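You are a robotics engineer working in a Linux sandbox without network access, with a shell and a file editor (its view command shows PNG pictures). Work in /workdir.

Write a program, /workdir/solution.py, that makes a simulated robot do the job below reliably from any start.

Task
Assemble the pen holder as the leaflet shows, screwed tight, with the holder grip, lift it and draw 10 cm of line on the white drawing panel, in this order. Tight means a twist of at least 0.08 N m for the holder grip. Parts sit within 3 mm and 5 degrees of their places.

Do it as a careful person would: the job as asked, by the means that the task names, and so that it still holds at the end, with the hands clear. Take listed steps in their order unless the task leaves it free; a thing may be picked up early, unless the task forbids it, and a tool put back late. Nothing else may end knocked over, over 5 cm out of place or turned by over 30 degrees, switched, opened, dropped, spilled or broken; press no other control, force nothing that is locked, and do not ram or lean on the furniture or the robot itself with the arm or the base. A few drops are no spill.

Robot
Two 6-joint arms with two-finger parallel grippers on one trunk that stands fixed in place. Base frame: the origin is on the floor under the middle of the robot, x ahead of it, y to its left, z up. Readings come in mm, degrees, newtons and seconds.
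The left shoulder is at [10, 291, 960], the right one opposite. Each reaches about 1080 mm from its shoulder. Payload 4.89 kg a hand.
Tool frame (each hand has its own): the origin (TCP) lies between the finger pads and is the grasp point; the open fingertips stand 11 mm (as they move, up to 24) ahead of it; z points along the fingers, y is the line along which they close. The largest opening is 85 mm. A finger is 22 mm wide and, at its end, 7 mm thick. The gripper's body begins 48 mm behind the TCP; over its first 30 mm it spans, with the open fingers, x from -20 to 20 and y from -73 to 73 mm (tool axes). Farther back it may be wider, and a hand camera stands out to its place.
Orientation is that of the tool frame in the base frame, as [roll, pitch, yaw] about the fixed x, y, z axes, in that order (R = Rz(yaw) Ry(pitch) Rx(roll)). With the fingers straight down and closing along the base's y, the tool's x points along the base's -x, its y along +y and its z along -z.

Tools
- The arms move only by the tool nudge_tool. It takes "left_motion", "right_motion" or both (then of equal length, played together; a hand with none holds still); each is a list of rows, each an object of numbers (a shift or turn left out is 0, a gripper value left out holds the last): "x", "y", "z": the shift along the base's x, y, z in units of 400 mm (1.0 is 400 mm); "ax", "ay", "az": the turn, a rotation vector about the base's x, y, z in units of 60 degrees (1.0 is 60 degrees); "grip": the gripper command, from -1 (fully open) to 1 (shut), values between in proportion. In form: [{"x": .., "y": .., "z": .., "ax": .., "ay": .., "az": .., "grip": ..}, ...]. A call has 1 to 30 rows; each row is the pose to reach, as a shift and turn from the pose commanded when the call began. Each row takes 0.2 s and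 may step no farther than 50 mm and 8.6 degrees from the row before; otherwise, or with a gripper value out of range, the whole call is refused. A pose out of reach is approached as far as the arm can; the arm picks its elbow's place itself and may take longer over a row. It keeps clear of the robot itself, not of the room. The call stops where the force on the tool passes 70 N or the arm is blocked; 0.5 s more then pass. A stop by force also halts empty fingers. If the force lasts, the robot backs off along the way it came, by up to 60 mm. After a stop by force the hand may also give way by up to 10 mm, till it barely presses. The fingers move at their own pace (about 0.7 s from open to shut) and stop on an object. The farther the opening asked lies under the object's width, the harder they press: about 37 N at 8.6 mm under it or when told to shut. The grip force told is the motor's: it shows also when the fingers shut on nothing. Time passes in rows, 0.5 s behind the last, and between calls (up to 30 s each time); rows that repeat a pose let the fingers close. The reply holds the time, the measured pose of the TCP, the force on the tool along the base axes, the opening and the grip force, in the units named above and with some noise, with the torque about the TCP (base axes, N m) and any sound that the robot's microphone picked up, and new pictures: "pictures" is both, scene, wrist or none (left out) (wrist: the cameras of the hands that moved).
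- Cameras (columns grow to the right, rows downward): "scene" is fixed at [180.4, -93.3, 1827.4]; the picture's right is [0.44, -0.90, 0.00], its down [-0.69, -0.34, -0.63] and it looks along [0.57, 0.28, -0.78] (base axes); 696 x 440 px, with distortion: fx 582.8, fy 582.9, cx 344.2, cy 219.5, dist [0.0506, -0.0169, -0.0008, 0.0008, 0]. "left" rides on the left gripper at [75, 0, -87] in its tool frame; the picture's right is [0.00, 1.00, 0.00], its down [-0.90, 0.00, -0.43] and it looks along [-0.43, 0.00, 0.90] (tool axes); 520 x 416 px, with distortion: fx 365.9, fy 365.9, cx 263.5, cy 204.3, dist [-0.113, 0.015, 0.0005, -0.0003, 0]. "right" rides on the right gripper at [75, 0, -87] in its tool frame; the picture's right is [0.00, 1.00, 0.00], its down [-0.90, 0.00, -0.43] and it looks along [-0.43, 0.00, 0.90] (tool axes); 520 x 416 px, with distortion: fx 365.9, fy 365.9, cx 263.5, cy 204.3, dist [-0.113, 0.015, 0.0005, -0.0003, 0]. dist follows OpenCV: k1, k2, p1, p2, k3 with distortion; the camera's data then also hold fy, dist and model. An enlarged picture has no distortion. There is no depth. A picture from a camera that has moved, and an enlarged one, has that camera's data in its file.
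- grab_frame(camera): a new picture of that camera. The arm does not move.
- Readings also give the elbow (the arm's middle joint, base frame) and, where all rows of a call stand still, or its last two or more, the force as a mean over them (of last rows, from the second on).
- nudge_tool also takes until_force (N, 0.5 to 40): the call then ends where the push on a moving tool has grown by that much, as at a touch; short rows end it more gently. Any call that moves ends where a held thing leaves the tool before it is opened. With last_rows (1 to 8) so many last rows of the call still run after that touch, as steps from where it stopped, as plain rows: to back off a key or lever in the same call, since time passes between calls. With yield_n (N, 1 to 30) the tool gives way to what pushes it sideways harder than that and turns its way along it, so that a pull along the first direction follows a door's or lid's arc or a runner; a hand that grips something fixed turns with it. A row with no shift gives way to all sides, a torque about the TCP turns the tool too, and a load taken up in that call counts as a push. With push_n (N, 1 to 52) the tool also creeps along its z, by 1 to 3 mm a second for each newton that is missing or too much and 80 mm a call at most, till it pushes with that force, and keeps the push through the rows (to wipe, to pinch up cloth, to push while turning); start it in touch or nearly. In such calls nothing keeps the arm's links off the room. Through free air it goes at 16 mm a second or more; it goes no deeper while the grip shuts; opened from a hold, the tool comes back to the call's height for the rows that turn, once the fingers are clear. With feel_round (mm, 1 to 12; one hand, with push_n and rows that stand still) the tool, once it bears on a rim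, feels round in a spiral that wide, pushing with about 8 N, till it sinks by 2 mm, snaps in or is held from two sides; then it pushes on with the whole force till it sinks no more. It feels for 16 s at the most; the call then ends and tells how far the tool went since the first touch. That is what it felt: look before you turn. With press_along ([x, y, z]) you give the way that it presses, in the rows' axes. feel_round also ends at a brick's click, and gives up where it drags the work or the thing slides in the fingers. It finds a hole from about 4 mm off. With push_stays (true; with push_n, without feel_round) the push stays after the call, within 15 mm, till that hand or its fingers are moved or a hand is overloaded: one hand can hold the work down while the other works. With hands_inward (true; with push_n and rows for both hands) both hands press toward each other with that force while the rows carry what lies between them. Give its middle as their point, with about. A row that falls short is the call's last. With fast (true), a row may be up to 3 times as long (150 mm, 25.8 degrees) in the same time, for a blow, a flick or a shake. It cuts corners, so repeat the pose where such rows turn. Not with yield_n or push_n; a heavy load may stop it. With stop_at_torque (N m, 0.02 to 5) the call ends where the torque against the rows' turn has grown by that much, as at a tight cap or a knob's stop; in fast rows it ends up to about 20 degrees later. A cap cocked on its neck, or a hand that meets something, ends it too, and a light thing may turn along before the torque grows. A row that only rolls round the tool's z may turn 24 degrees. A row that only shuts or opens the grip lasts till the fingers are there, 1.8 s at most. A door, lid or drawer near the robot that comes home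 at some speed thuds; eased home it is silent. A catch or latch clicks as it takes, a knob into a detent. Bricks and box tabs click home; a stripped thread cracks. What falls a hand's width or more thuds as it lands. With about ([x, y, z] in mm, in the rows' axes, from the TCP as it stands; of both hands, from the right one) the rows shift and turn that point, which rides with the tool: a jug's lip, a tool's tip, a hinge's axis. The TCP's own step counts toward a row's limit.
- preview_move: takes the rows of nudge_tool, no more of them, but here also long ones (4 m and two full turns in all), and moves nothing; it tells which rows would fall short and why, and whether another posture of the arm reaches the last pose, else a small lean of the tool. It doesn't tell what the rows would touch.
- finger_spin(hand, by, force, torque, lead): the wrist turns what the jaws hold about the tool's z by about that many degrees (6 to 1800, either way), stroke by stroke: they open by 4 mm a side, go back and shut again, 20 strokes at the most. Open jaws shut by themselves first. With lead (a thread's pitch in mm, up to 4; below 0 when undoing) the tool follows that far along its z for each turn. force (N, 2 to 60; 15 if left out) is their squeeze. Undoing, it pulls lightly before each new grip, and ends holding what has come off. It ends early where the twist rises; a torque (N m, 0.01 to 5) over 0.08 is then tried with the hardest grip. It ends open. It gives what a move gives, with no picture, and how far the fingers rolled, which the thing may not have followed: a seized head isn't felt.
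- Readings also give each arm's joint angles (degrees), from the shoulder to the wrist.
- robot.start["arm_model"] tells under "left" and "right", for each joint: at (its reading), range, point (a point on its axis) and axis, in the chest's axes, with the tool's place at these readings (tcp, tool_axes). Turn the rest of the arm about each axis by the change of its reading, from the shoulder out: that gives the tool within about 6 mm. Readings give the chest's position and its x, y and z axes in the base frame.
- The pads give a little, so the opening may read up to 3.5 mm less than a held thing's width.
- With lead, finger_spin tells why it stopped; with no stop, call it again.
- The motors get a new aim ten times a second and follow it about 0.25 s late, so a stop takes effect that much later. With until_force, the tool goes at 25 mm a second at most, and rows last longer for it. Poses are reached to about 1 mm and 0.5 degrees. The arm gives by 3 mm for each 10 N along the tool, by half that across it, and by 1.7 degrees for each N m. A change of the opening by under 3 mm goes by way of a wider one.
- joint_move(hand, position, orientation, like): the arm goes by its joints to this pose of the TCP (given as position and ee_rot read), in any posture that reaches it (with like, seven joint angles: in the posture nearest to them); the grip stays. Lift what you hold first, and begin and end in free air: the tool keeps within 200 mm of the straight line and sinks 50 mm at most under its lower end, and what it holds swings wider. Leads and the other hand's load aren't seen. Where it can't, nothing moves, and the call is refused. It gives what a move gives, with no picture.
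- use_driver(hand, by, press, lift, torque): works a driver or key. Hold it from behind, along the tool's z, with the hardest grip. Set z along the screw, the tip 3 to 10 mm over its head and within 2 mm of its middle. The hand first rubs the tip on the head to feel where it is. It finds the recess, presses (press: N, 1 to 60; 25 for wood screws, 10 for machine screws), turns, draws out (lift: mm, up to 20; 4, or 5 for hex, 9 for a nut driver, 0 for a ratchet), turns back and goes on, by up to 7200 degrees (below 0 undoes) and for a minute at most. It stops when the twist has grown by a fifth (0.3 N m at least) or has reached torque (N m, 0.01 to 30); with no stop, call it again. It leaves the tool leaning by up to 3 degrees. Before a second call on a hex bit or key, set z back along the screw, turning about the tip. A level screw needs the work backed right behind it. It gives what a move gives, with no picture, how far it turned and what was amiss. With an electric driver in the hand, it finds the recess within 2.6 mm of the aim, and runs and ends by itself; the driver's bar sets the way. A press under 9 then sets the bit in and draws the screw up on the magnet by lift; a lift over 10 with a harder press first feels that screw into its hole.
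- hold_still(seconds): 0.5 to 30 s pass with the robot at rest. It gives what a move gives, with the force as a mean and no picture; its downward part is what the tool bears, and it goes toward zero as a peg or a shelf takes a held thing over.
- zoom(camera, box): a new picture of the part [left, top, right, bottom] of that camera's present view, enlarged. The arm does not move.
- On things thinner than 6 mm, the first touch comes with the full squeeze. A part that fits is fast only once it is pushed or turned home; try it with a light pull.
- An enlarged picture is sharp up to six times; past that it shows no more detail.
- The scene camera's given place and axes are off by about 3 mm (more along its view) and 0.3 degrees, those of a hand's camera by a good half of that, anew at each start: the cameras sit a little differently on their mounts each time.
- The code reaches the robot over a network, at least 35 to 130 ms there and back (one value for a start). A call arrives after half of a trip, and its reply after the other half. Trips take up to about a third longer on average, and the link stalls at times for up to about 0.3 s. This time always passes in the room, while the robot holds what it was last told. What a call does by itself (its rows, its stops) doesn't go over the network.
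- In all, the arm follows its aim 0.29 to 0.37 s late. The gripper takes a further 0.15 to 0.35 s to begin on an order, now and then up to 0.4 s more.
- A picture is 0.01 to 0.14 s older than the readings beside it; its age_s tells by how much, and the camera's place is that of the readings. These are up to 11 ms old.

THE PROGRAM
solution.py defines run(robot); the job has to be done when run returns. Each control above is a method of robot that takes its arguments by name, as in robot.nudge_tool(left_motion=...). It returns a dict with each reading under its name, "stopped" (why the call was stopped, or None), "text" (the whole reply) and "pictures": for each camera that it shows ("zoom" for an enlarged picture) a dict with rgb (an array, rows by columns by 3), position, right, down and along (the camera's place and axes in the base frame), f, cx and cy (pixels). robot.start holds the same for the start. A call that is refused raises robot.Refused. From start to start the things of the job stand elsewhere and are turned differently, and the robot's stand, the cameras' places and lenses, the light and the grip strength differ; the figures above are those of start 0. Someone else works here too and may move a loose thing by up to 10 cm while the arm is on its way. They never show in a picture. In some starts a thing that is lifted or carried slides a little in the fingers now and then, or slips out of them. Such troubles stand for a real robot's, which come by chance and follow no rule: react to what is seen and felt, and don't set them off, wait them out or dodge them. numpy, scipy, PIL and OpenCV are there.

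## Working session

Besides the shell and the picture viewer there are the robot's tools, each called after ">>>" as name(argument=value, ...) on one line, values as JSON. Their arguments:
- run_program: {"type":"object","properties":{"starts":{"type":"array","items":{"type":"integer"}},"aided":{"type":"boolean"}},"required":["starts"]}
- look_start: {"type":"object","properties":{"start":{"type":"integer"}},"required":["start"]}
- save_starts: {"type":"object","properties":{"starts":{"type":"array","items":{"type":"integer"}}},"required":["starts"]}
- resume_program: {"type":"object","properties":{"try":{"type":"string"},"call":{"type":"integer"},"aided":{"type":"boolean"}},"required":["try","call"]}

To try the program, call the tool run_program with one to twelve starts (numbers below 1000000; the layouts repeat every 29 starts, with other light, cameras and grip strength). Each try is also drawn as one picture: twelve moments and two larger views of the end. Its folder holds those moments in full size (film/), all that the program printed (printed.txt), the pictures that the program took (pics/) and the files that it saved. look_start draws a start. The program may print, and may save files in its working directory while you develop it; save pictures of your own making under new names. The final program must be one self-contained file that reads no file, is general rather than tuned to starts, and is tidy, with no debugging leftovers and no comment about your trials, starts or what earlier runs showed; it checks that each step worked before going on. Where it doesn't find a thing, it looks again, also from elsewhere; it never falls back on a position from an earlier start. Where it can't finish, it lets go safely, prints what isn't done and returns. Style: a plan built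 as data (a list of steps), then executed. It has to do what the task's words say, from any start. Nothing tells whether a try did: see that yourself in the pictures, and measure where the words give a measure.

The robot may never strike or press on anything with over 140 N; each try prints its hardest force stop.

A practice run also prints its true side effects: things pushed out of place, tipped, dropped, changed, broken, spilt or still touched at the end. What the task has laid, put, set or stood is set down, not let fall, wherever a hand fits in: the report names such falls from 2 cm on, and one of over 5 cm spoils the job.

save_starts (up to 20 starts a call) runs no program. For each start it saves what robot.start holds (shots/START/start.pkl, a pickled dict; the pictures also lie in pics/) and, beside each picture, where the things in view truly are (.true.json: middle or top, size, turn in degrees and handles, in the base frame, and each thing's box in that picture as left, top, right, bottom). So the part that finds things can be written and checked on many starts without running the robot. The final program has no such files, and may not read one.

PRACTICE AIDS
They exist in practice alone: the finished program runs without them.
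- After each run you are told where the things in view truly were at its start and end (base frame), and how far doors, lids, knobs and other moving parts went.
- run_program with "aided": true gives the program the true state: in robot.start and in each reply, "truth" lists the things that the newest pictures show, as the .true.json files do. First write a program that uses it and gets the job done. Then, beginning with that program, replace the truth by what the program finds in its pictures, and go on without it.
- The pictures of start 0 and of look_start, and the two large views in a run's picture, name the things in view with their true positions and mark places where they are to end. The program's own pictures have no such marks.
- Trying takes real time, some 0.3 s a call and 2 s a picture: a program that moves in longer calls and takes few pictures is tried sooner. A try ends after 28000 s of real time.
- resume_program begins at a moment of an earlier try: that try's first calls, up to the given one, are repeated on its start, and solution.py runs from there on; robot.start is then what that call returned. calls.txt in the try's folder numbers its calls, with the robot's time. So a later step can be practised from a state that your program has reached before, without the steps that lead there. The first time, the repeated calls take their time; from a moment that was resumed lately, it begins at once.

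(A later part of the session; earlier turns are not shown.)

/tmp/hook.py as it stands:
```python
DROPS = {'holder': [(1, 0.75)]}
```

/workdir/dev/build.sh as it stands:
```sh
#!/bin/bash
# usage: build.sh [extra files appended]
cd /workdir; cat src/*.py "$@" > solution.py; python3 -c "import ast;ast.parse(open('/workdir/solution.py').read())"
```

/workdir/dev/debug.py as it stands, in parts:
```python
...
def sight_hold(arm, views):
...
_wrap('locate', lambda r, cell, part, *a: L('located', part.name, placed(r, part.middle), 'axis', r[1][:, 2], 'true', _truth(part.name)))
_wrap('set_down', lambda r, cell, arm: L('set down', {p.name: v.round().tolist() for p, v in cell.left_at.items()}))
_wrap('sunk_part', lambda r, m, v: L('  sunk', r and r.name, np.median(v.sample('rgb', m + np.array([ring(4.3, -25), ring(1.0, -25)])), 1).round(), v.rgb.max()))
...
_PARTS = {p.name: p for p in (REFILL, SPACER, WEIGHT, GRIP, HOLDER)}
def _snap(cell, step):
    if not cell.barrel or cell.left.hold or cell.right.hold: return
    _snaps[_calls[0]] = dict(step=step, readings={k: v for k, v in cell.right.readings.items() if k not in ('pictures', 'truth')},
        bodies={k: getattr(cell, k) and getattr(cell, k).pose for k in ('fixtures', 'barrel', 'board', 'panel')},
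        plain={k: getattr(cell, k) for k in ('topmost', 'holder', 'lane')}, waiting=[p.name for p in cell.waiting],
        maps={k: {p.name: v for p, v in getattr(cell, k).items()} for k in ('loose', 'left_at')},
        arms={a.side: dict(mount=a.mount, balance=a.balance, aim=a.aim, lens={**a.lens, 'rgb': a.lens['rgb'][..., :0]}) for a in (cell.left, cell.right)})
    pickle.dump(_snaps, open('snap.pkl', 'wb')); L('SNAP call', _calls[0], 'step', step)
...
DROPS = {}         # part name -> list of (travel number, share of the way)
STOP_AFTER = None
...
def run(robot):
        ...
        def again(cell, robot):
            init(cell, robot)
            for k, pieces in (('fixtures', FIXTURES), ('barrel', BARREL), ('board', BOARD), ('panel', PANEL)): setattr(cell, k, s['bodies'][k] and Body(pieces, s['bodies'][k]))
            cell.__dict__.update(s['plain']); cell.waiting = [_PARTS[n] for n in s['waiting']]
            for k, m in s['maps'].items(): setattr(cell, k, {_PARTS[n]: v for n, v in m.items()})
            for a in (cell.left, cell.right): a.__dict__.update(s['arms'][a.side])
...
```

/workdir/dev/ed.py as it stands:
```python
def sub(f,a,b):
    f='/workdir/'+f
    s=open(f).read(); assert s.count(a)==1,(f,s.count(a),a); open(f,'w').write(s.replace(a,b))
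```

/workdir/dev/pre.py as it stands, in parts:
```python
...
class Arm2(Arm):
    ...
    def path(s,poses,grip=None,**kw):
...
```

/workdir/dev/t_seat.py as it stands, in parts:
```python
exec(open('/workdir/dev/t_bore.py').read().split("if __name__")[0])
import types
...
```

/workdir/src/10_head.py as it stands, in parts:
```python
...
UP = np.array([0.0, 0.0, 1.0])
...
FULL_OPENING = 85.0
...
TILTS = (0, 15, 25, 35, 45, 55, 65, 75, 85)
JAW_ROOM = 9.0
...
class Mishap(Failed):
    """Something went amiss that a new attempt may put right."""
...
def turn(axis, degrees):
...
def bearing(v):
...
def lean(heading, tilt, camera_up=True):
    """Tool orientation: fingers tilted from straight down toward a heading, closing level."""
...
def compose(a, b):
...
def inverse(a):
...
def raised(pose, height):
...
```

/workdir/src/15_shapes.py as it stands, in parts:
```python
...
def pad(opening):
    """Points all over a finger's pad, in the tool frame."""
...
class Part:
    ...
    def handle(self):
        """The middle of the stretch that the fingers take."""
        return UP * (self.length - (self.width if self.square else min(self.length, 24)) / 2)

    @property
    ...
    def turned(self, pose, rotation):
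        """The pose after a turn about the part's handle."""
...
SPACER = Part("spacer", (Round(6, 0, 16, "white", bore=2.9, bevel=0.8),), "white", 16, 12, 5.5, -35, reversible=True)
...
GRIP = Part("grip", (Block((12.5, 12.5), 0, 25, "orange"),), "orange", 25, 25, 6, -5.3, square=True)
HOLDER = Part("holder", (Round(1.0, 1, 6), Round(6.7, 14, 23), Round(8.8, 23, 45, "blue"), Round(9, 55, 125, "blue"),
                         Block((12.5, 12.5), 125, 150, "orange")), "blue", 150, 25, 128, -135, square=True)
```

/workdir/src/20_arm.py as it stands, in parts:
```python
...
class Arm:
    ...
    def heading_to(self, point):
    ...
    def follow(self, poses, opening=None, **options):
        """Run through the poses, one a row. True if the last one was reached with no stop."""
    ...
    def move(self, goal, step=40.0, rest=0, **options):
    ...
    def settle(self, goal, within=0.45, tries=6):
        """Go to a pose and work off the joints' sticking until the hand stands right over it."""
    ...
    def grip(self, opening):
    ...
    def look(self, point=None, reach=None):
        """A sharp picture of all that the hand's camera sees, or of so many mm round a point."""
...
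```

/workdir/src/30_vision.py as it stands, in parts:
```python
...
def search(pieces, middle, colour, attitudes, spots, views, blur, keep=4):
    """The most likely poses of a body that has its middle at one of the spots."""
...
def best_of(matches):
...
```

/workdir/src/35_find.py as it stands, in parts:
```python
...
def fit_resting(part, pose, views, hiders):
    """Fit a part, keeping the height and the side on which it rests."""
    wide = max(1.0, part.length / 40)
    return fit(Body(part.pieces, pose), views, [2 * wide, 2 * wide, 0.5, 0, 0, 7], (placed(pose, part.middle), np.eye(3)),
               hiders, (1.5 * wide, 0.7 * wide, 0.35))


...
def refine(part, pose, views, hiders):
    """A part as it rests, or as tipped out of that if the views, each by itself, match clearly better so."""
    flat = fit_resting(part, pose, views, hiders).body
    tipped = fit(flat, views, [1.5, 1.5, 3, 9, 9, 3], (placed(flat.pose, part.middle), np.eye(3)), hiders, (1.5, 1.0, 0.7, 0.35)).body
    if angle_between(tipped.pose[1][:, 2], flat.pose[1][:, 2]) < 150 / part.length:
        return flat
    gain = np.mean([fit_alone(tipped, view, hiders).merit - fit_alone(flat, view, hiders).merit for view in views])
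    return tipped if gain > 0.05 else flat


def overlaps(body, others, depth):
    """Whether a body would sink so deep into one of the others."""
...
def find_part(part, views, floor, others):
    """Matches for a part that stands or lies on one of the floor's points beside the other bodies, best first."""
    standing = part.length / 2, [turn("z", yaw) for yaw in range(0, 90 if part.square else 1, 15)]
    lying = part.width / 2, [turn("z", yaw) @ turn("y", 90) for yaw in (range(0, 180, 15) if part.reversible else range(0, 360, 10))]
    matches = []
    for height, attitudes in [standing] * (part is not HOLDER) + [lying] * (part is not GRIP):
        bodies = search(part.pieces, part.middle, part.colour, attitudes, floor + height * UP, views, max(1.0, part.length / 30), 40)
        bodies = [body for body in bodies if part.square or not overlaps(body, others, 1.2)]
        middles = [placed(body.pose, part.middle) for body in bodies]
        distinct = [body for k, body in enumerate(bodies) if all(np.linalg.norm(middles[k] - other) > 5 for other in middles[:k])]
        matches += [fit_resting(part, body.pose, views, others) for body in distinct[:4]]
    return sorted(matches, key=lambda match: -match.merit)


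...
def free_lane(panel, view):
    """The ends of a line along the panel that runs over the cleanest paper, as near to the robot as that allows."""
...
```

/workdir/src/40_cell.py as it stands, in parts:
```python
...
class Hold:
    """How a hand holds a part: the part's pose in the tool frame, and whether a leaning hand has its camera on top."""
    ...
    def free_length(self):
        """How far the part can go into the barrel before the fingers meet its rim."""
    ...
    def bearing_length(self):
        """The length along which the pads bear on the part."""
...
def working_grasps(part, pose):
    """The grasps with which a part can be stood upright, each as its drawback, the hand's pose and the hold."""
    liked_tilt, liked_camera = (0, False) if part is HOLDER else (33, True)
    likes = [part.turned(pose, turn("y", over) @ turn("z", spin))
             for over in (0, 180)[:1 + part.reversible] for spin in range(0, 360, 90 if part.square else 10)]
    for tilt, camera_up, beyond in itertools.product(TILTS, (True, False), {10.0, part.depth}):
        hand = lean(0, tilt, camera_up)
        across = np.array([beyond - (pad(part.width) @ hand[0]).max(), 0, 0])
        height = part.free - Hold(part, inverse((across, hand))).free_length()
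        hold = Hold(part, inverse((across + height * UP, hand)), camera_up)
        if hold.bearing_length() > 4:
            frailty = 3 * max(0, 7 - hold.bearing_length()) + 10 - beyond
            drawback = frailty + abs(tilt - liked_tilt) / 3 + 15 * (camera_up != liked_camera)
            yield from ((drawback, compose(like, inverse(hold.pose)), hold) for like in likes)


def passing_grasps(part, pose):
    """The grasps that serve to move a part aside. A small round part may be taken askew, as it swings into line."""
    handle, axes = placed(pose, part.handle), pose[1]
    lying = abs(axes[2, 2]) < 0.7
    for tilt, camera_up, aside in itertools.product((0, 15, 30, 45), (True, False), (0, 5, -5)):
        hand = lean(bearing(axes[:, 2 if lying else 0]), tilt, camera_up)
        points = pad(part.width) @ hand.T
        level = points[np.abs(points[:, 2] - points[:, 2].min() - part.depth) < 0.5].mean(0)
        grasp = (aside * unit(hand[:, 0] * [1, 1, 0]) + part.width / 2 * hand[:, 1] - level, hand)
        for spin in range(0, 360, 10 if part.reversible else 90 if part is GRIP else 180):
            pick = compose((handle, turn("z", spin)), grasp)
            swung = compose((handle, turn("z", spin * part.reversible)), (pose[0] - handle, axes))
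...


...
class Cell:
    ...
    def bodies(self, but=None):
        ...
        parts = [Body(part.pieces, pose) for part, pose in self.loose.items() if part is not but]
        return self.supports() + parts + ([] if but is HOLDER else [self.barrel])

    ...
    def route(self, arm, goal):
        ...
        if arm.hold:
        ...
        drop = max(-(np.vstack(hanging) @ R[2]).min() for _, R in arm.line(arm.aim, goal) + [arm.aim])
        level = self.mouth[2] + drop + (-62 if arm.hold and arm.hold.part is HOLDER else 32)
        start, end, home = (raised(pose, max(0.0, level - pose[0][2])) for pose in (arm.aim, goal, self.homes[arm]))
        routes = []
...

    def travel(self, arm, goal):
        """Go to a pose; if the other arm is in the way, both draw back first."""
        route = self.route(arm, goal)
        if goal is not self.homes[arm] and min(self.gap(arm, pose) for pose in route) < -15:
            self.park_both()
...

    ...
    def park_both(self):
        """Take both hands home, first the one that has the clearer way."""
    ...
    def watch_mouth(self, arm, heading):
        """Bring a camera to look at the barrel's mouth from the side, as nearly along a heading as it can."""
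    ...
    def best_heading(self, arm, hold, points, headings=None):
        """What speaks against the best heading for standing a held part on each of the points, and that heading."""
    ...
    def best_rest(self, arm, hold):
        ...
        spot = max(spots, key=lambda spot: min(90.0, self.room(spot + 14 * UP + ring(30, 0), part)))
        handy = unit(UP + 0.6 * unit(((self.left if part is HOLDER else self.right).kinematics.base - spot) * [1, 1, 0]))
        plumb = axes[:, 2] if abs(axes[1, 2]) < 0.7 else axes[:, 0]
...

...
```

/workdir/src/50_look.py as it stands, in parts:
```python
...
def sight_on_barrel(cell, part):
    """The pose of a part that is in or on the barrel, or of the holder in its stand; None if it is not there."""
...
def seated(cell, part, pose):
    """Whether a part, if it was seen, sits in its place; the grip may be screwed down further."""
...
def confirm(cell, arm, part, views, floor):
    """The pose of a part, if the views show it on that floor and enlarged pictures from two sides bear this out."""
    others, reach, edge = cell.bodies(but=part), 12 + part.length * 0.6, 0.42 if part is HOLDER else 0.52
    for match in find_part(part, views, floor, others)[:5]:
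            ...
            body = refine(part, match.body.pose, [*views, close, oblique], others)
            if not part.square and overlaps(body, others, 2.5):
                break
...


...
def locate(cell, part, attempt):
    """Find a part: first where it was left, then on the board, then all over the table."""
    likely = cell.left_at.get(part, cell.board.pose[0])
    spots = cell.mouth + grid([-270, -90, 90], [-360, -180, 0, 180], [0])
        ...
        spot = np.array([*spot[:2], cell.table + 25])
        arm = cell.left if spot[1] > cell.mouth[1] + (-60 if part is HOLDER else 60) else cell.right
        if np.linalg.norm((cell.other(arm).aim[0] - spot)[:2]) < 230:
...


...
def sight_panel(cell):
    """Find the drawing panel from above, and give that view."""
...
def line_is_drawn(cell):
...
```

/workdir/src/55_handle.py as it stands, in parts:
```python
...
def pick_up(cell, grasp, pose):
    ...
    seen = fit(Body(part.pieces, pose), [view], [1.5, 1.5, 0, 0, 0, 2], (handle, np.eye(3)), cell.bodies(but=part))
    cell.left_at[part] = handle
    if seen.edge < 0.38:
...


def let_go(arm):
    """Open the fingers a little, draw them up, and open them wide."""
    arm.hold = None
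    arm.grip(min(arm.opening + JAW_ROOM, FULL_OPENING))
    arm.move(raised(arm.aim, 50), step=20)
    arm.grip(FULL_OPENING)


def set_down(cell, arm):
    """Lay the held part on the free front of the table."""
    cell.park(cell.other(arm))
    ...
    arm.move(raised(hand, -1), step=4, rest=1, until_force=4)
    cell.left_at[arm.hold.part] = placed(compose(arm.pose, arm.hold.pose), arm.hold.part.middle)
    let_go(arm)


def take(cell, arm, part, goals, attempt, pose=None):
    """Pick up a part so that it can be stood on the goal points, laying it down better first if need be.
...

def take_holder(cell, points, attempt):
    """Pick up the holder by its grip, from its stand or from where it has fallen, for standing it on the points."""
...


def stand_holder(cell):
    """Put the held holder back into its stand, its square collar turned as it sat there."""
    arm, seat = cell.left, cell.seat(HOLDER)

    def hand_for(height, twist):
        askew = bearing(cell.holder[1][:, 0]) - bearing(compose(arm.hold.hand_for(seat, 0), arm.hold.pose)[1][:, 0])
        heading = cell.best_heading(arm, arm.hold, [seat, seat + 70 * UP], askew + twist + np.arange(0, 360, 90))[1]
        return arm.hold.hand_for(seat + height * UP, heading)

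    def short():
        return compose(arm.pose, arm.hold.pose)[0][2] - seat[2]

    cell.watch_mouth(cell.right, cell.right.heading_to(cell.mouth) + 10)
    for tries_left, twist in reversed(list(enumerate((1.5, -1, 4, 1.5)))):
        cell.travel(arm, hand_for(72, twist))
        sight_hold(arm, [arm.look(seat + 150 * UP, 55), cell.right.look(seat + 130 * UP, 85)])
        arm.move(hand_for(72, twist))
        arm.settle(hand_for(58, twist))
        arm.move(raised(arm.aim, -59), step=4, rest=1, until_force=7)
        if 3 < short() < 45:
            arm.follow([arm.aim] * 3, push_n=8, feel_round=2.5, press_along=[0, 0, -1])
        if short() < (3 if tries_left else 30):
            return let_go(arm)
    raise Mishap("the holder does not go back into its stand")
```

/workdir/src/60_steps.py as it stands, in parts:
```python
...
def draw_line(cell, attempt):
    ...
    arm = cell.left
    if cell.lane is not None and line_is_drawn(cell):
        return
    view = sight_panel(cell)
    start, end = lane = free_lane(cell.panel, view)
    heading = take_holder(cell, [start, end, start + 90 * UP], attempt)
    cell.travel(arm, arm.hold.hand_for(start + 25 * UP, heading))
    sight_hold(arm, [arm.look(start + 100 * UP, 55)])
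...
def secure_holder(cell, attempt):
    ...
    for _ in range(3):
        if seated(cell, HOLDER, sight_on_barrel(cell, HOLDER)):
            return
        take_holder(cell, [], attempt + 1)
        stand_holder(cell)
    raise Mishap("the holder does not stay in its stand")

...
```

```bash
cd /workdir; python3 dev/sum.py 022 | grep -v "follow.*stopped in row"; for s in 4; do echo == $s; sed -n '/FORCED/,$p' runs/022_start$s/log.txt | grep -v "settled\|lane\|sight_panel" | cut -c1-220 | head -70; done
```

```text
022_start4 t 734 calibrate 0.62 sight_mou 0.77 pick_up 0.22 sight_pan 0.85 
     !419 RAISE forced drop
     !484 RAISE the fingers did not get hold of the holder
     !547 RAISE the fingers did not get hold of the holder
     !605 RAISE the holder is no longer where it was seen
     !663 RAISE the fingers did not get hold of the holder
     !726 RAISE the fingers did not get hold of the holder
     !726 RAISE 6 attempts failed
022_start10 t 813 calibrate 0.65 sight_mou 0.76 pick_up 0.44 sight_pan 0.76  | 404 tighten from -46.43 to -56.93 True rest -0.04 T [-0.02, 0.04, 0.2]
     !451 RAISE forced drop
     !524 RAISE the fingers did not get hold of the holder
     584   follow left None short by [-6.98, -12.18, -83.56] F [0.4, -0.5, -0.2] T [-0.01, 0.0, 0.0] w 85.0 {}
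     !584 RAISE the left arm did not get through: it fell short
     641   follow left None short by [-5.1, -14.63, -85.67] F [-0.3, -0.5, 0.4] T [-0.02, 0.08, -0.02] w 85.0 {}
     !641 RAISE the left arm did not get through: it fell short
     781   follow left None short by [1.2, 0.1, 21.9] F [6.5, 0.4, 6.3] T [0.0, -0.65, 0.22] w 25.4 {'push_n': 8, 'feel_round': 2.5, 'press_along': [0, 0, 
022_start16 t 712 calibrate 0.65 sight_mou 0.68 pick_up 0.56 sight_pan 0.86 
     140 set down | 477 tighten from -34.43 to -49.43 True rest -0.01 T [-0.01, 0.0, 0.29]
     !524 RAISE forced drop
     612 set down
022_start27 t 624 calibrate 0.63 sight_mou 0.73 pick_up 0.60 sight_pan 0.84  | 399 tighten from 58.87 to 45.37 True rest -0.01 T [0.0, -0.02, 0.22]
     !447 RAISE forced drop
     493 located holder err 2.1
     526 set down
== 4
416 FORCED DROP holder [739.92, 137.66, 1047.93]
419   grip 0 0.1
419 RAISE forced drop
429 park both
445   fit sight_on_barrel e 0.22 c 0.0 moved [-0.2, -0.05, -0.02] tilt 1.77
445 seated holder None true ([706.0, 157.0, 899.0], 91)
459 find_part holder [([705.0, 157.0, 898.0], 90, 0.55, 0.91), ([682.0, 162.0, 893.0], 90, 0.25, 0.46)]
459   fit confirm e 0.71 c 0.93 moved [-0.01, -0.06, -0.08] tilt 91.62
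465   fit oblique e 0.7 c 0.94 moved [-0.02, -0.02, -0.16] tilt 91.35
465   fit oblique e 0.69 c 0.88 moved [0.1, -0.09, -0.11] tilt 91.35
465 located holder [705.59, 157.26, 899.12] axis [-0.97, 0.24, -0.02] true ([706.0, 157.0, 899.0], 91)
465 grasp holder left cost 1000.0
470 grasp holder left cost 1000.0
472 grasp holder left cost 29.52 at [644.94, 172.3, 910.85] z [0.0, 0.0, -1.0] tilt 91.35 True heading None margin 75.77 open 40.16
472 grasp holder right cost 53.62 at [644.94, 172.3, 910.85] z [0.0, 0.0, -1.0] tilt 91.35 True heading None margin 54.92 open 40.16
476   fit pick_up e 0.67 c 0.95 moved [-0.26, 0.11, 0.0] tilt 91.35
483   follow left True None short by [-0.62, -0.33, -0.13] F [1.1, -0.2, -0.1] T [0.0, 0.01, -0.02] w 40.5 {'until_force': 6}
484   grip 0 34.8
484 RAISE the fingers did not get hold of the holder
492 park both
509   fit sight_on_barrel e 0.11 c 0.04 moved [-0.12, -0.13, 0.31] tilt 2.82
509 seated holder None true ([706.0, 157.0, 899.0], 91)
523 find_part holder [([706.0, 158.0, 898.0], 90, 0.59, 0.89), ([684.0, 164.0, 893.0], 90, 0.25, 0.46), ([683.0, 162.0, 893.0], 90, 0.25, 0.45)]
523   fit confirm e 0.57 c 0.91 moved [0.31, 0.04, 0.21] tilt 90.0
528   fit oblique e 0.69 c 0.92 moved [0.12, -0.07, 0.0] tilt 91.35
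528   fit oblique e 0.62 c 0.89 moved [0.12, 0.11, -0.07] tilt 91.35
528 located holder [705.95, 157.57, 898.54] axis [-0.97, 0.25, -0.02] true ([706.0, 157.0, 899.0], 91)
528 grasp holder left cost 1000.0
533 grasp holder left cost 1000.0
536 grasp holder left cost 29.52 at [645.41, 172.99, 910.27] z [0.0, 0.0, -1.0] tilt 91.35 True heading None margin 75.15 open 39.94
536 grasp holder right cost 54.63 at [645.41, 172.99, 910.27] z [0.0, 0.0, -1.0] tilt 91.35 True heading None margin 54.27 open 39.94
539   fit pick_up e 0.64 c 0.96 moved [-0.44, 0.03, 0.0] tilt 91.35
545   follow left True None short by [-0.88, 0.32, -0.16] F [0.0, 0.6, 0.6] T [0.02, -0.01, 0.01] w 40.4 {'until_force': 6}
547   grip 0 34.3
547 RAISE the fingers did not get hold of the holder
555 park both
571   fit sight_on_barrel e 0.07 c 0.05 moved [-0.25, 0.09, 0.0] tilt 4.02
571 seated holder None true ([706.0, 157.0, 899.0], 91)
585 find_part holder [([705.0, 158.0, 898.0], 90, 0.55, 0.88), ([678.0, 165.0, 893.0], 90, 0.28, 0.45), ([682.0, 163.0, 893.0], 90, 0.24, 0.46)]
585   fit confirm e 0.65 c 0.91 moved [0.08, -0.03, -0.01] tilt 92.2
591   fit oblique e 0.65 c 0.91 moved [0.09, -0.08, -0.01] tilt 92.41
591   fit oblique e 0.37 c 0.86 moved [-0.22, 0.07, 0.0] tilt 92.41
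596   fit oblique e 0.63 c 0.9 moved [-0.02, -0.05, -0.08] tilt 91.41
596   fit oblique e 0.56 c 0.89 moved [0.42, -0.31, -0.08] tilt 91.41
596 located holder [705.61, 157.48, 898.65] axis [-0.97, 0.24, -0.02] true ([706.0, 157.0, 899.0], 91)
596 grasp holder left cost 1000.0
600 grasp holder left cost 63.03 at [631.17, 179.26, 910.56] z [0.66, -0.33, -0.67] tilt 45.0 True heading 19.07 margin 47.33 open 34.0
605   fit pick_up e 0.22 c 0.71 moved [1.44, -0.12, 0.0] tilt 91.41
605 RAISE the holder is no longer where it was seen
608 park both
625   fit sight_on_barrel e 0.07 c 0.05 moved [-0.08, -0.16, 0.22] tilt 2.94
625 seated holder None true ([706.0, 157.0, 899.0], 91)
638 find_part holder [([706.0, 157.0, 898.0], 90, 0.55, 0.88), ([684.0, 164.0, 893.0], 90, 0.32, 0.46), ([683.0, 164.0, 893.0], 90, 0.31, 0.46), ([684.0, 164.0, 893.0], 90, 0.31, 0.46)]
638   fit confirm e 0.68 c 0.93 moved [0.06, -0.07, 0.03] tilt 91.84
644   fit oblique e 0.69 c 0.91 moved [0.04, 0.08, -0.09] tilt 91.32
644   fit oblique e 0.71 c 0.88 moved [0.04, -0.22, -0.03] tilt 91.32
644 located holder [706.02, 157.48, 898.13] axis [-0.97, 0.25, -0.02] true ([706.0, 157.0, 899.0], 91)
644 grasp holder left cost 1000.0
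649 grasp holder left cost 1000.0
652 grasp holder left cost 29.52 at [645.44, 172.8, 909.88] z [0.0, 0.0, -1.0] tilt 91.32 True heading None margin 75.21 open 40.16
652 grasp holder right cost 54.09 at [645.44, 172.8, 909.88] z [0.0, 0.0, -1.0] tilt 91.32 True heading None margin 54.48 open 40.16
656   fit pick_up e 0.71 c 0.96 moved [-0.18, -0.11, 0.0] tilt 91.32
662   follow left True None short by [0.56, -0.44, 0.06] F [-0.1, 0.1, 0.0] T [-0.02, 0.0, -0.01] w 40.7 {'until_force': 6}
663   grip 0 34.2
663 RAISE the fingers did not get hold of the holder
671 park both
688   fit sight_on_barrel e 0.07 c 0.05 moved [-0.32, -0.14, 0.04] tilt 3.47
688 seated holder None true ([706.0, 158.0, 899.0], 91)
702 find_part holder [([706.0, 158.0, 898.0], 90, 0.6, 0.89), ([684.0, 163.0, 893.0], 90, 0.28, 0.47), ([683.0, 162.0, 893.0], 90, 0.25, 0.45)]
702   fit confirm e 0.57 c 0.9 moved [0.23, 0.17, 0.18] tilt 90.0
```

```bash
cd /workdir; grep -h "route" runs/022_start*/log.txt | cut -c1-120 | awk '{print}' | head -70
```

```text
578   route left _dropping gap -14.18 margin -14.18 at goal 20.88
636   route left _dropping gap -14.06 margin -14.06 at goal 20.88
159   route right _dropping gap 17.84 margin -8.28 at goal 42.76
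176   route left _dropping gap -31.19 margin -31.19 at goal 16.82
176   route right _dropping gap 18.24 margin -5.7 at goal 161.5
```

```bash
cd /workdir; sed -n '/FORCED/,$p' runs/022_start10/log.txt | grep -v "settled\|lane\|sight_panel\|oblique\|confirm\|sight_on_b" | cut -c1-200 | head -48; grep SNAP runs/022_start*/log.txt | grep "step [146]" | tr '\n' ';'; cd runs/022_start4; python3 ../../dev/montage.py /tmp/m.png 3 1.1 $(ls ov_*oblique* | tail -2) $(ls ov_*pick_up* | tail -3|head -1)
```

```text
447 FORCED DROP holder [837.67, 136.01, 1048.82]
451   grip 0 0.0
451 RAISE forced drop
462 park both
479 seated holder None true ([780.0, 99.0, 900.0], 92)
494 find_part holder [([778.0, 99.0, 893.0], 90, 0.31, 0.9), ([756.0, 90.0, 893.0], 90, 0.22, 0.44)]
500 located holder [778.55, 98.66, 898.87] axis [-0.87, -0.5, -0.03] true ([780.0, 99.0, 900.0], 92)
500 grasp holder left cost 1000.0
505 grasp holder left cost 1000.0
511 grasp holder left cost 29.57 at [724.34, 67.62, 910.12] z [0.0, 0.0, -1.0] tilt 91.79 True heading None margin 133.93 open 40.19
511 grasp holder right cost 32.57 at [720.74, 65.57, 912.18] z [0.22, 0.13, -0.97] tilt 76.79 False heading None margin 133.47 open 40.19
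516   fit pick_up e 0.64 c 0.97 moved [0.78, -0.32, 0.0] tilt 91.79
522   follow left True None short by [-0.5, -0.62, -1.46] F [-0.4, 0.1, 0.1] T [0.0, -0.05, -0.01] w 40.2 {'until_force': 6}
524   grip 0 35.0
524 RAISE the fingers did not get hold of the holder
532 park both
549 seated holder None true ([780.0, 99.0, 900.0], 92)
567 find_part holder [([779.0, 98.0, 893.0], 90, 0.37, 0.86), ([759.0, 87.0, 893.0], 90, 0.26, 0.45)]
578   route left _dropping gap -14.18 margin -14.18 at goal 20.88
584   follow left False None short by [-6.98, -12.18, -83.56] F [0.4, -0.5, -0.2] T [-0.01, 0.0, 0.0] w 85.0 {}
584 RAISE the left arm did not get through: it fell short
590 park both
607 seated holder None true ([780.0, 99.0, 900.0], 92)
625 find_part holder [([779.0, 98.0, 893.0], 90, 0.37, 0.85), ([779.0, 98.0, 893.0], 90, 0.36, 0.85), ([759.0, 88.0, 893.0], 90, 0.27, 0.45)]
636   route left _dropping gap -14.06 margin -14.06 at goal 20.88
641   follow left False None short by [-5.1, -14.63, -85.67] F [-0.3, -0.5, 0.4] T [-0.02, 0.08, -0.02] w 85.0 {}
641 RAISE the left arm did not get through: it fell short
648 park both
665 seated holder None true ([780.0, 99.0, 900.0], 92)
684 find_part holder [([779.0, 99.0, 893.0], 90, 0.39, 0.83), ([779.0, 99.0, 893.0], 90, 0.39, 0.83), ([761.0, 89.0, 893.0], 90, 0.24, 0.44)]
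696 located holder [778.86, 98.84, 898.64] axis [-0.87, -0.49, -0.03] true ([780.0, 99.0, 900.0], 92)
696 grasp holder left cost 49.99 at [713.1, 57.57, 910.1] z [0.54, 0.52, -0.66] tilt 45.0 False heading -9.3 margin 24.49 open 34.0
711   fit pick_up e 0.44 c 0.95 moved [0.24, -0.51, 0.0] tilt 91.63
720   follow left True None short by [1.37, 2.6, -0.05] F [0.3, 0.6, 1.6] T [-0.01, -0.03, -0.01] w 34.1 {'until_force': 6}
721   grip 0 25.6
731 hold holder foot [861.95, 144.16, 910.31] centre [867.87, 139.7, 984.95] tilt 5.67 true ([866.0, 140.0, 984.0], 5)
737   follow left False stopped in row 18 (left hand): the force on the tool changed by as much as was asked; the commanded pose now lies on the row's line, as far along as the tool got short by [0.82
751 hold holder foot [841.69, -21.54, 974.61] centre [841.32, -21.03, 1049.61] tilt 0.48 true ([841.0, -21.0, 1048.0], 0)
762   follow left False stopped in row 12 (left hand): the force on the tool changed by as much as was asked; the commanded pose now lies on the row's line, as far along as the tool got short by [-0.0
781   follow left False None short by [1.2, 0.1, 21.9] F [6.5, 0.4, 6.3] T [0.0, -0.65, 0.22] w 25.4 {'push_n': 8, 'feel_round': 2.5, 'press_along': [0, 0, -1]}
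791 SNAP call 369 step 7
802 seated holder (np.float64(0.1), np.float64(0.5), np.float64(37.0)) true ([840.0, -20.0, 975.0], 0)
802 SNAP call 373 step 8
813 park both
runs/022_start10/log.txt:27 SNAP call 10 step 1;runs/022_start10/log.txt:180 SNAP call 109 step 4;runs/022_start10/log.txt:418 SNAP call 231 step 6;runs/022_start16/log.txt:27 SNAP call 10 step 1;runs/022_start16/log.txt:250 SNAP call 126 step 4;runs/022_start16/log.txt:491 SNAP call 243 step 6;runs/022_start27/log.txt:25 SNAP call 10 step 1;runs/022_start27/log.txt:212 SNAP call 106 step 4;runs/022_start27/log.txt:415 SNAP call 190 step 6;runs/022_start4/log.txt:26 SNAP call 10 step 1;runs/022_start4/log.txt:155 SNAP call 93 step 4;runs/022_start4/log.txt:385 SNAP call 218 step 6;
```

View /tmp/m.png

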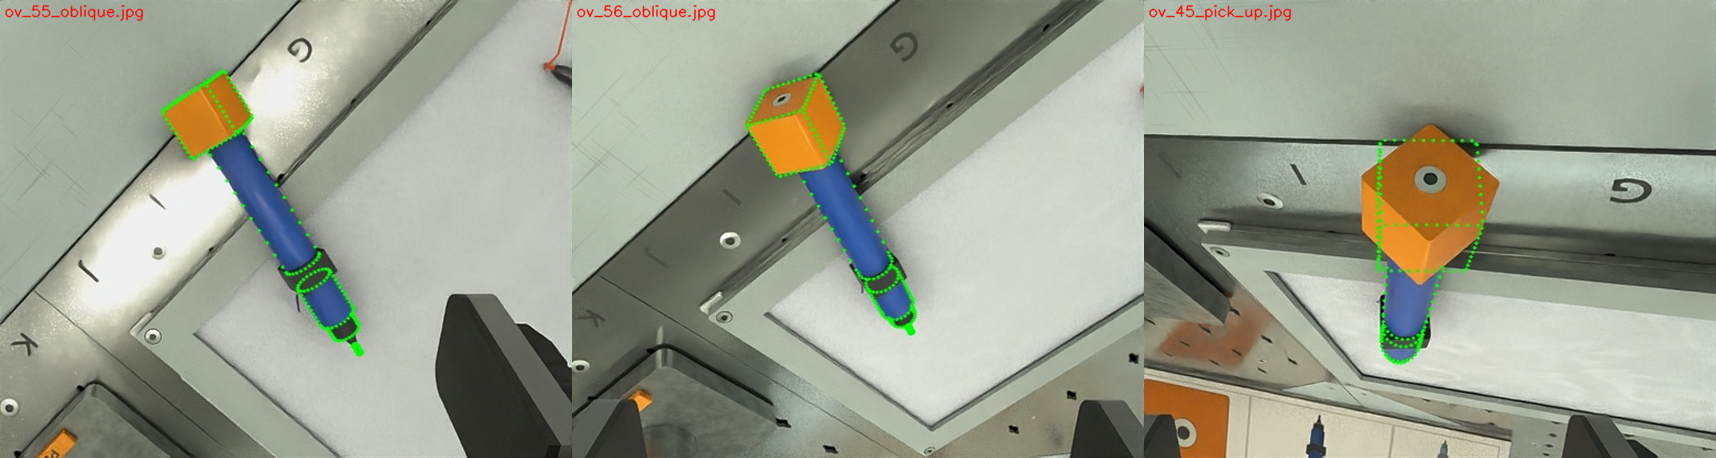

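```bash
cd /workdir; cat >> dev/ed.py <<'EOF'
def between(f,a,b,new):
    s=open('/workdir/'+f).read(); i=s.index(a); j=s.index(b,i) if b else len(s); open('/workdir/'+f,'w').write(s[:i]+new+s[j:])
EOF
cat > /tmp/e3.py <<'EOF'
import sys; sys.path.insert(0,'/workdir/dev')
from ed import sub, between
sub('src/15_shapes.py','''        return UP * (self.length - (self.width if self.square else min(self.length, 24)) / 2)
''','''        return UP * min(self.length - (self.width if self.square else min(self.length, 24)) / 2, self.free + 15)
''')
sub('src/15_shapes.py','''128, -135, square=True)
''','''128, -135, square=True)
# A fallen holder may lie on an edge of its grip, so it is taken by its round barrel.
FALLEN = replace(HOLDER, width=18, free=80, square=False)

''')
sub('src/35_find.py','[2 * wide, 2 * wide, 0.5, 0, 0, 7]','[2 * wide, 2 * wide, wide / 2, 0, 0, 7]')
between('src/35_find.py','    standing = part.length / 2','        middles = ','''    standing = part.length / 2, [turn("z", yaw) for yaw in range(0, 90 if part.square else 1, 15)]
    height, rolls = (14.0, (0, 45)) if part is FALLEN else (part.width / 2, (0,))
    lying = height, [turn("z", yaw) @ turn("y", 90) @ turn("z", roll)
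                     for yaw in (range(0, 180, 15) if part.reversible else range(0, 360, 10)) for roll in rolls]
    matches = []
    for height, attitudes in [standing] * (part is not FALLEN) + [lying] * (part is not GRIP):
        bodies = search(part.pieces, part.middle, part.colour, attitudes, floor + height * UP, views, max(1.0, part.length / 30), 40)
        bodies = [body for body in bodies if not (part is SPACER and overlaps(body, others, 1.2))]
''')
sub('src/35_find.py','''    flat = fit_resting(part, pose, views, hiders).body
''','''    rolls = (0, 45) if part is FALLEN else (0,)
    flat = best_of(fit_resting(part, part.turned(pose, turn("z", roll)), views, hiders) for roll in rolls).body
''')
sub('src/35_find.py','''    height, rolls = (14.0, (0, 45)) if part is FALLEN else (part.width / 2, (0,))
    lying = height, [turn("z", yaw) @ turn("y", 90) @ turn("z", roll)
                     for yaw in (range(0, 180, 15) if part.reversible else range(0, 360, 10)) for roll in rolls]
''','''    lying = (14.0 if part is FALLEN else part.width / 2,
             [turn("z", yaw) @ turn("y", 90) for yaw in (range(0, 180, 15) if part.reversible else range(0, 360, 10))])
''')
between('src/40_cell.py','    liked_tilt, liked_camera','def passing_grasps','''    liked_tilt, liked_camera = (0, False) if part is HOLDER else (33, True)
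    tilts = [tilt for tilt in TILTS if tilt >= 45 or part is not FALLEN]
    ways_up = [part.turned(pose, turn("y", over)) for over in (0, 180)[:1 + part.reversible]]
    for tilt, camera_up, beyond in itertools.product(tilts, (True, False), {10.0, part.depth}):
        hand = lean(0, tilt, camera_up)
        across = np.array([beyond - (pad(part.width) @ hand[0]).max(), 0, 0])
        grasp = (across + (part.free - Hold(part, inverse((across, hand))).free_length()) * UP, hand)
        contact = Hold(part, inverse(grasp)).bearing_length()
        drawback = 3 * max(0, 7 - contact) + 10 - beyond + abs(tilt - liked_tilt) / 3 + 15 * (camera_up != liked_camera)
        for way_up, spin in itertools.product(ways_up * (contact > 4), range(0, 360, 90 if part.square else 10)):
            spun = compose((0 * UP, turn("z", spin)), grasp)
            yield drawback, compose(way_up, spun), Hold(part, inverse(spun), camera_up)


''')
sub('src/40_cell.py','ways_up * (contact > 4)','ways_up if contact > 4 else ()')
sub('src/40_cell.py','[] if but is HOLDER else','[] if but in (HOLDER, FALLEN) else')
sub('src/40_cell.py','arm.hold and arm.hold.part is HOLDER else 32','arm.hold and arm.hold.part in (HOLDER, FALLEN) else 32')
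sub('src/40_cell.py','(self.left if part is HOLDER else self.right)','(self.left if part in (HOLDER, FALLEN) else self.right)')
sub('src/40_cell.py','for pose in route) < -15:','for pose in route) < 5:')
sub('src/50_look.py','0.42 if part is HOLDER','0.42 if part is FALLEN')
sub('src/50_look.py','if not part.square and overlaps(body, others, 2.5)','if part is SPACER and overlaps(body, others, 2.5)')
sub('src/50_look.py','(-60 if part is HOLDER else 60)','(-60 if part is FALLEN else 60)')
sub('src/50_look.py','cell.left_at.get(part, ','cell.left_at.get(part.name, ')
sub('src/55_handle.py','cell.left_at[part] = handle','cell.left_at[part.name] = handle')
sub('src/55_handle.py','cell.left_at[arm.hold.part] =','cell.left_at[arm.hold.part.name] =')
sub('src/60_steps.py','cell.left_at[part] =','cell.left_at[part.name] =')
sub('src/60_steps.py','cell.left_at[arm.hold.part] =','cell.left_at[arm.hold.part.name] =')
between('src/55_handle.py','def let_go(','def set_down(','''def let_go(arm):
    """Open the fingers just far enough to pass the part, draw them up, and open them wide."""
    room = 40.0 if arm.hold and arm.hold.part is FALLEN else JAW_ROOM
    arm.hold = None
    arm.grip(min(arm.opening + room, FULL_OPENING))
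    arm.move(raised(arm.aim, 50), step=20)
    arm.grip(FULL_OPENING)


''')
between('src/55_handle.py','def take_holder(',None,'''def stand_holder(cell):
    """Put the held holder into its stand. Held by its grip, it goes in with its square collar turned as it sat there."""
    arm, seat = cell.left, cell.seat(HOLDER)
    near_enough = 3.0 if arm.hold.part is HOLDER else 12.0

    def hand_for(height, twist):
        askew = bearing(cell.holder[1][:, 0]) - bearing(compose(arm.hold.hand_for(seat, 0), arm.hold.pose)[1][:, 0])
        headings = askew + twist + np.arange(0, 360, 90) if arm.hold.part is HOLDER else None
        return arm.hold.hand_for(seat + height * UP, cell.best_heading(arm, arm.hold, [seat, seat + 70 * UP], headings)[1])

    def short():
        return compose(arm.pose, arm.hold.pose)[0][2] - seat[2]

    cell.watch_mouth(cell.right, cell.right.heading_to(cell.mouth) + 10)
    for tries_left, twist in reversed(list(enumerate((1.5, -1, 4, 1.5)))):
        cell.travel(arm, hand_for(72, twist))
        sight_hold(arm, [arm.look(seat + 150 * UP, 55), cell.right.look(seat + 130 * UP, 85)])
        arm.move(hand_for(72, twist))
        arm.settle(hand_for(58, twist))
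        arm.move(raised(arm.aim, -59), step=4, rest=1, until_force=7)
        if near_enough < short() < 45:
            arm.follow([arm.aim] * 3, push_n=8, feel_round=2.5, press_along=[0, 0, -1])
        if short() < (near_enough if tries_left else 30):
            return let_go(arm)
    raise Mishap("the holder does not go back into its stand")


def find_holder(cell, attempt):
    """The pose of the holder in its stand. If it has fallen, it is stood there first."""
    for _ in range(3):
        if pose := sight_on_barrel(cell, HOLDER):
            return pose
        cell.park_both()
        take(cell, cell.left, FALLEN, [cell.seat(HOLDER), cell.seat(HOLDER) + 70 * UP], attempt)
        stand_holder(cell)
    raise Mishap("the holder does not stay in its stand")


def take_holder(cell, pose, points, attempt):
    """Lift the holder from its stand by its grip, for standing it on the points. Gives the heading for that."""
    cell.watch_mouth(cell.right, cell.right.heading_to(cell.mouth) + 10)
    return take(cell, cell.left, HOLDER, [*points, cell.seat(HOLDER), cell.seat(HOLDER) + 70 * UP], attempt, pose)

''')
sub('src/60_steps.py','''    if cell.lane is not None and line_is_drawn(cell):
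        return
    view = sight_panel(cell)
    start, end = lane = free_lane(cell.panel, view)
    heading = take_holder(cell, [start, end, start + 90 * UP], attempt)
''','''    pose = find_holder(cell, attempt) if attempt else cell.holder
    if cell.lane is not None and line_is_drawn(cell):
        return
    view = sight_panel(cell)
    start, end = lane = free_lane(cell.panel, view)
    heading = take_holder(cell, pose, [start, end, start + 90 * UP], attempt)
''')
sub('src/60_steps.py','''        if seated(cell, HOLDER, sight_on_barrel(cell, HOLDER)):
            return
        take_holder(cell, [], attempt + 1)
''','''        pose = find_holder(cell, attempt)
        if seated(cell, HOLDER, pose):
            return
        take_holder(cell, pose, [], attempt)
''')
sub('src/60_steps.py','''    raise Mishap("the holder does not stay in its stand")''','''    raise Mishap("the holder does not sit right in its stand")''')
sub('dev/debug.py',"{p.name: v.round().tolist() for p, v in cell.left_at.items()}","{p: v.round().tolist() for p, v in cell.left_at.items()}")
sub('dev/debug.py',"maps={k: {p.name: v for p, v in getattr(cell, k).items()} for k in ('loose', 'left_at')}","maps={k: {getattr(p, 'name', p): v for p, v in getattr(cell, k).items()} for k in ('loose', 'left_at')}")
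sub('dev/debug.py',"{_PARTS[n]: v for n, v in m.items()}","{_PARTS[n] if k == 'loose' else n: v for n, v in m.items()}")
EOF
python3 /tmp/e3.py; sed -n '/^def take(/,/^def line_up/p' src/55_handle.py
```

```text
def take(cell, arm, part, goals, attempt, pose=None):
    """Pick up a part so that it can be stood on the goal points, laying it down better first if need be.

    Gives the heading at which to bring it there."""
    for _ in range(4):
        pose = pose or locate(cell, part, attempt)
        grasp = cell.plan_grasp(arm, part, pose, goals)
        if grasp.cost > 70:
            cell.park(cell.other(arm))
            grasp = cell.plan_grasp(arm, part, pose, goals)
        if grasp.cost > 90:
            cell.park(arm)
            grasp = min(grasp, *(cell.plan_grasp(hand, part, pose) for hand in (arm, cell.other(arm))), key=lambda plan: plan.cost)
        if grasp.arm is None:
            raise Mishap(f"no hand can get at the {part.name}")
        pick_up(cell, grasp, pose)
        if grasp.heading is not None:
            return grasp.heading
        set_down(cell, grasp.arm)
        pose = None
    raise Mishap(f"the {part.name} does not come to lie well")


def line_up(cell, heading):
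```

```bash
cd /workdir; python3 - <<'EOF'
import sys; sys.path.insert(0,'/workdir/dev')
from ed import sub
sub('src/55_handle.py','if grasp.cost > 90:','if grasp.cost > 90 and part is not HOLDER:')
EOF
cat > dev/hook.sh <<'EOF'
#!/bin/bash
# usage: hook.sh 'python lines'  -> builds the debug program with these dev settings
echo "$1" > /tmp/hook.py; /workdir/dev/build.sh dev/debug.py /tmp/hook.py && (cd /tmp; python3 -c "import sys; sys.path.insert(0,'/workdir'); import solution")
EOF
chmod +x dev/hook.sh
dev/hook.sh "RESUME=('022_start4',218); DROPS={'holder':[(1,0.75)]}"
```

```text
(no output)
```

>>> resume_program(try="022_start4", call=218, aided=true)

```text
start 4: the program ran to its end; ended at 700 s after 150 calls; force stops 0; side effects: none; picture: runs/023_start4/film.png
truly, at the start (base frame, mm): felt refill middle [807.0, -165.0, 955.0], turned -113.0 degrees; spacer middle [782.0, -224.0, 910.0], turned -113.0 degrees; brass weight middle [751.0, -170.0, 914.0], turned 169.0 degrees; holder grip middle [723.0, -200.0, 914.0], turned -113.0 degrees; white drawing panel middle [798.0, 218.0, 884.0], turned -90.0 degrees; ruler middle [672.0, -428.0, 882.0], turned -88.0 degrees; circle stencil middle [742.0, -455.0, 881.0], turned -78.0 degrees; pen cap middle [730.0, -323.0, 893.0], turned -70.0 degrees; wand switch middle [818.0, -477.0, 903.0], slid to 0.0 (shut 0.0, open 8.0); loop wand middle [818.0, -443.0, 890.0], turned 90.0 degrees
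truly, at the end (base frame, mm): felt refill middle [740.0, -20.0, 951.0], turned 146.0 degrees; brass weight middle [740.0, -21.0, 1029.0], turned 81.0 degrees; holder grip middle [740.0, -20.0, 1039.0], turned 131.0 degrees; white drawing panel middle [798.0, 218.0, 884.0], turned -90.0 degrees; holder barrel middle [740.0, -20.0, 975.0], turned -180.0 degrees
truly, parts that move: wand switch slides from 0 (shut) to 8 (open) mm: 0 at the start, 0 to 0 on the way, 0 at the end; wavy front clamp lever turns from 0 (shut) to 90 (open) degrees: -0 at the start, -0 to -0 on the way, -0 at the end; wavy rear clamp lever turns from 0 (shut) to 90 (open) degrees: -0 at the start, -0 to -0 on the way, -0 at the end; spiral front clamp lever turns from 0 (shut) to 90 (open) degrees: -0 at the start, -0 to -0 on the way, -0 at the end; light knob turns from 0 (shut) to 90 (open) degrees: 90 at the start, 90 to 90 on the way, 90 at the end; main switch turns from 0 (shut) to 90 (open) degrees: 90 at the start, 90 to 90 on the way, 90 at the end; spiral rear clamp lever turns from 0 (shut) to 90 (open) degrees: -0 at the start, -0 to -0 on the way, -0 at the end
Mishap: forced drop.
Mishap: the holder does not sit in the fingers as it should.
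The line measures 126 mm.
All done.
```

```bash
cd /workdir; sed -n '/FORCED/,$p' runs/023_start4/log.txt | grep -v "settled\|lane\|sight_panel\|oblique\|confirm\|sight_on_b" | cut -c1-200 | head -48; cd runs/023_start4; python3 ../../dev/montage.py /tmp/m.png 2 0.8 $(ls ov_*hold* | head -4)
```

```text
411 FORCED DROP holder [738.41, 136.92, 1047.7]
414   grip 0 0.0
414 RAISE forced drop
424 park both
432 seated holder None true ([755.0, 205.0, 899.0], 91)
442 park both
447 find_part holder [([756.0, 206.0, 898.0], 90, 0.67, 0.87), ([756.0, 206.0, 898.0], 90, 0.67, 0.87), ([761.0, 236.0, 898.0], 90, 0.37, 0.45)]
453 located holder [755.89, 205.87, 898.58] axis [0.16, 0.99, 0.0] true ([755.0, 205.0, 899.0], 91)
453 grasp holder left cost 1000.0
453 grasp holder left cost 1000.0
458 grasp holder left cost 37.51 at [758.28, 220.81, 916.85] z [0.04, 0.26, -0.97] tilt 105.0 True heading None margin 28.47 open 27.0
458 grasp holder right cost 38.52 at [757.65, 216.88, 915.56] z [0.11, 0.7, -0.71] tilt 135.0 True heading None margin 58.16 open 27.0
463   fit pick_up e 0.62 c 0.89 moved [-0.89, -0.38, 0.0] tilt 90.0
470   follow left True None short by [-0.57, 0.16, -0.19] F [0.5, -0.4, 0.3] T [0.02, 0.02, -0.06] w 27.2 {'until_force': 6}
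472   grip 0 17.4
480   follow left False stopped in row 9 (left hand): the force on the tool changed by as much as was asked; the commanded pose now lies on the row's line, as far along as the tool got short by [-0.65
484 set down {'refill': [740.0, -20.0, 1036.0], 'spacer': [740.0, -20.0, 1036.0], 'weight': [739.0, -20.0, 1036.0], 'grip': [739.0, -20.0, 1036.0], 'holder': [525.0, -59.0, 894.0]}
490 find_part holder [([525.0, -59.0, 893.0], 90, 0.63, 0.89), ([501.0, -59.0, 893.0], 90, 0.28, 0.47)]
496 located holder [524.83, -58.73, 893.14] axis [-1.0, 0.0, 0.0] true ([526.0, -59.0, 894.0], 91)
496 grasp holder left cost 19.01 at [495.42, -58.62, 910.25] z [0.71, -0.0, -0.71] tilt 45.0 True heading -42.89 margin 70.45 open 27.0
504   fit pick_up e 0.56 c 0.86 moved [-0.37, -0.14, 0.0] tilt 90.0
510   follow left True None short by [-0.85, 0.3, -0.01] F [-0.1, 0.2, -0.6] T [0.03, -0.01, 0.01] w 27.3 {'until_force': 6}
511   grip 0 17.7
521 RAISE the holder does not sit in the fingers as it should
533   follow left False stopped in row 8 (left hand): the force on the tool changed by as much as was asked; the commanded pose now lies on the row's line, as far along as the tool got short by [-0.71
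537 set down {'refill': [740.0, -20.0, 1036.0], 'spacer': [740.0, -20.0, 1036.0], 'weight': [739.0, -20.0, 1036.0], 'grip': [739.0, -20.0, 1036.0], 'holder': [525.0, -59.0, 902.0]}
541 park both
549 seated holder None true ([529.0, -53.0, 894.0], 91)
559 park both
564 find_part holder [([528.0, -52.0, 893.0], 90, 0.68, 0.91), ([515.0, -37.0, 895.0], 90, 0.3, 0.47)]
569 located holder [528.54, -51.86, 892.81] axis [-0.68, 0.73, 0.0] true ([529.0, -53.0, 894.0], 91)
569 grasp holder left cost 22.4 at [508.52, -30.32, 909.92] z [0.48, -0.52, -0.71] tilt 45.0 True heading -42.89 margin 58.14 open 27.0
575   fit pick_up e 0.56 c 0.86 moved [0.06, -0.04, 0.0] tilt 90.0
582   follow left True None short by [1.24, 0.41, -0.81] F [0.0, 0.1, -0.3] T [0.0, 0.02, 0.05] w 26.9 {'until_force': 6}
584   grip 0 17.6
594 hold holder foot [737.66, -17.73, 973.51] centre [738.09, -18.34, 1048.51] tilt 0.57 true ([738.0, -18.0, 1048.0], 1)
606   follow left False stopped in row 16 (left hand): the force on the tool changed by as much as was asked; the commanded pose now lies on the row's line, as far along as the tool got short by [0.84
622 seated holder (np.float64(0.1), np.float64(0.7), np.float64(40.4)) true ([740.0, -20.0, 975.0], 0)
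635 grasp holder left cost 6.83 at [735.85, -15.17, 1054.81] z [0.18, -0.19, -0.97] tilt 15.0 False heading -12.18 margin 61.06 open 34.0
639   fit pick_up e 0.59 c 0.87 moved [0.09, 0.08, 0.0] tilt 0.72
646   follow left True None short by [-0.5, 0.24, -0.02] F [0.4, -0.2, -0.2] T [0.01, -0.03, 0.01] w 34.3 {'until_force': 6}
647   grip 0 25.2
651 hold holder foot [754.77, 135.53, 908.31] centre [755.31, 136.68, 983.3] tilt 0.96 true ([754.0, 137.0, 983.0], 1)
657   follow left False stopped in row 17 (left hand): the force on the tool changed by as much as was asked; the commanded pose now lies on the row's line, as far along as the tool got short by [-0.2
668 hold holder foot [738.28, -19.1, 974.66] centre [737.96, -18.62, 1049.65] tilt 0.44 true ([738.0, -18.0, 1048.0], 0)
675   follow left True None short by [0.02, 0.62, -0.94] F [0.0, -0.7, 1.1] T [0.03, 0.04, 0.01] w 24.7 {'until_force': 7}
681 SNAP call 362 step 7
691 seated holder (np.float64(0.0), np.float64(0.4), np.float64(40.4)) true ([740.0, -20.0, 975.0], 0)
```

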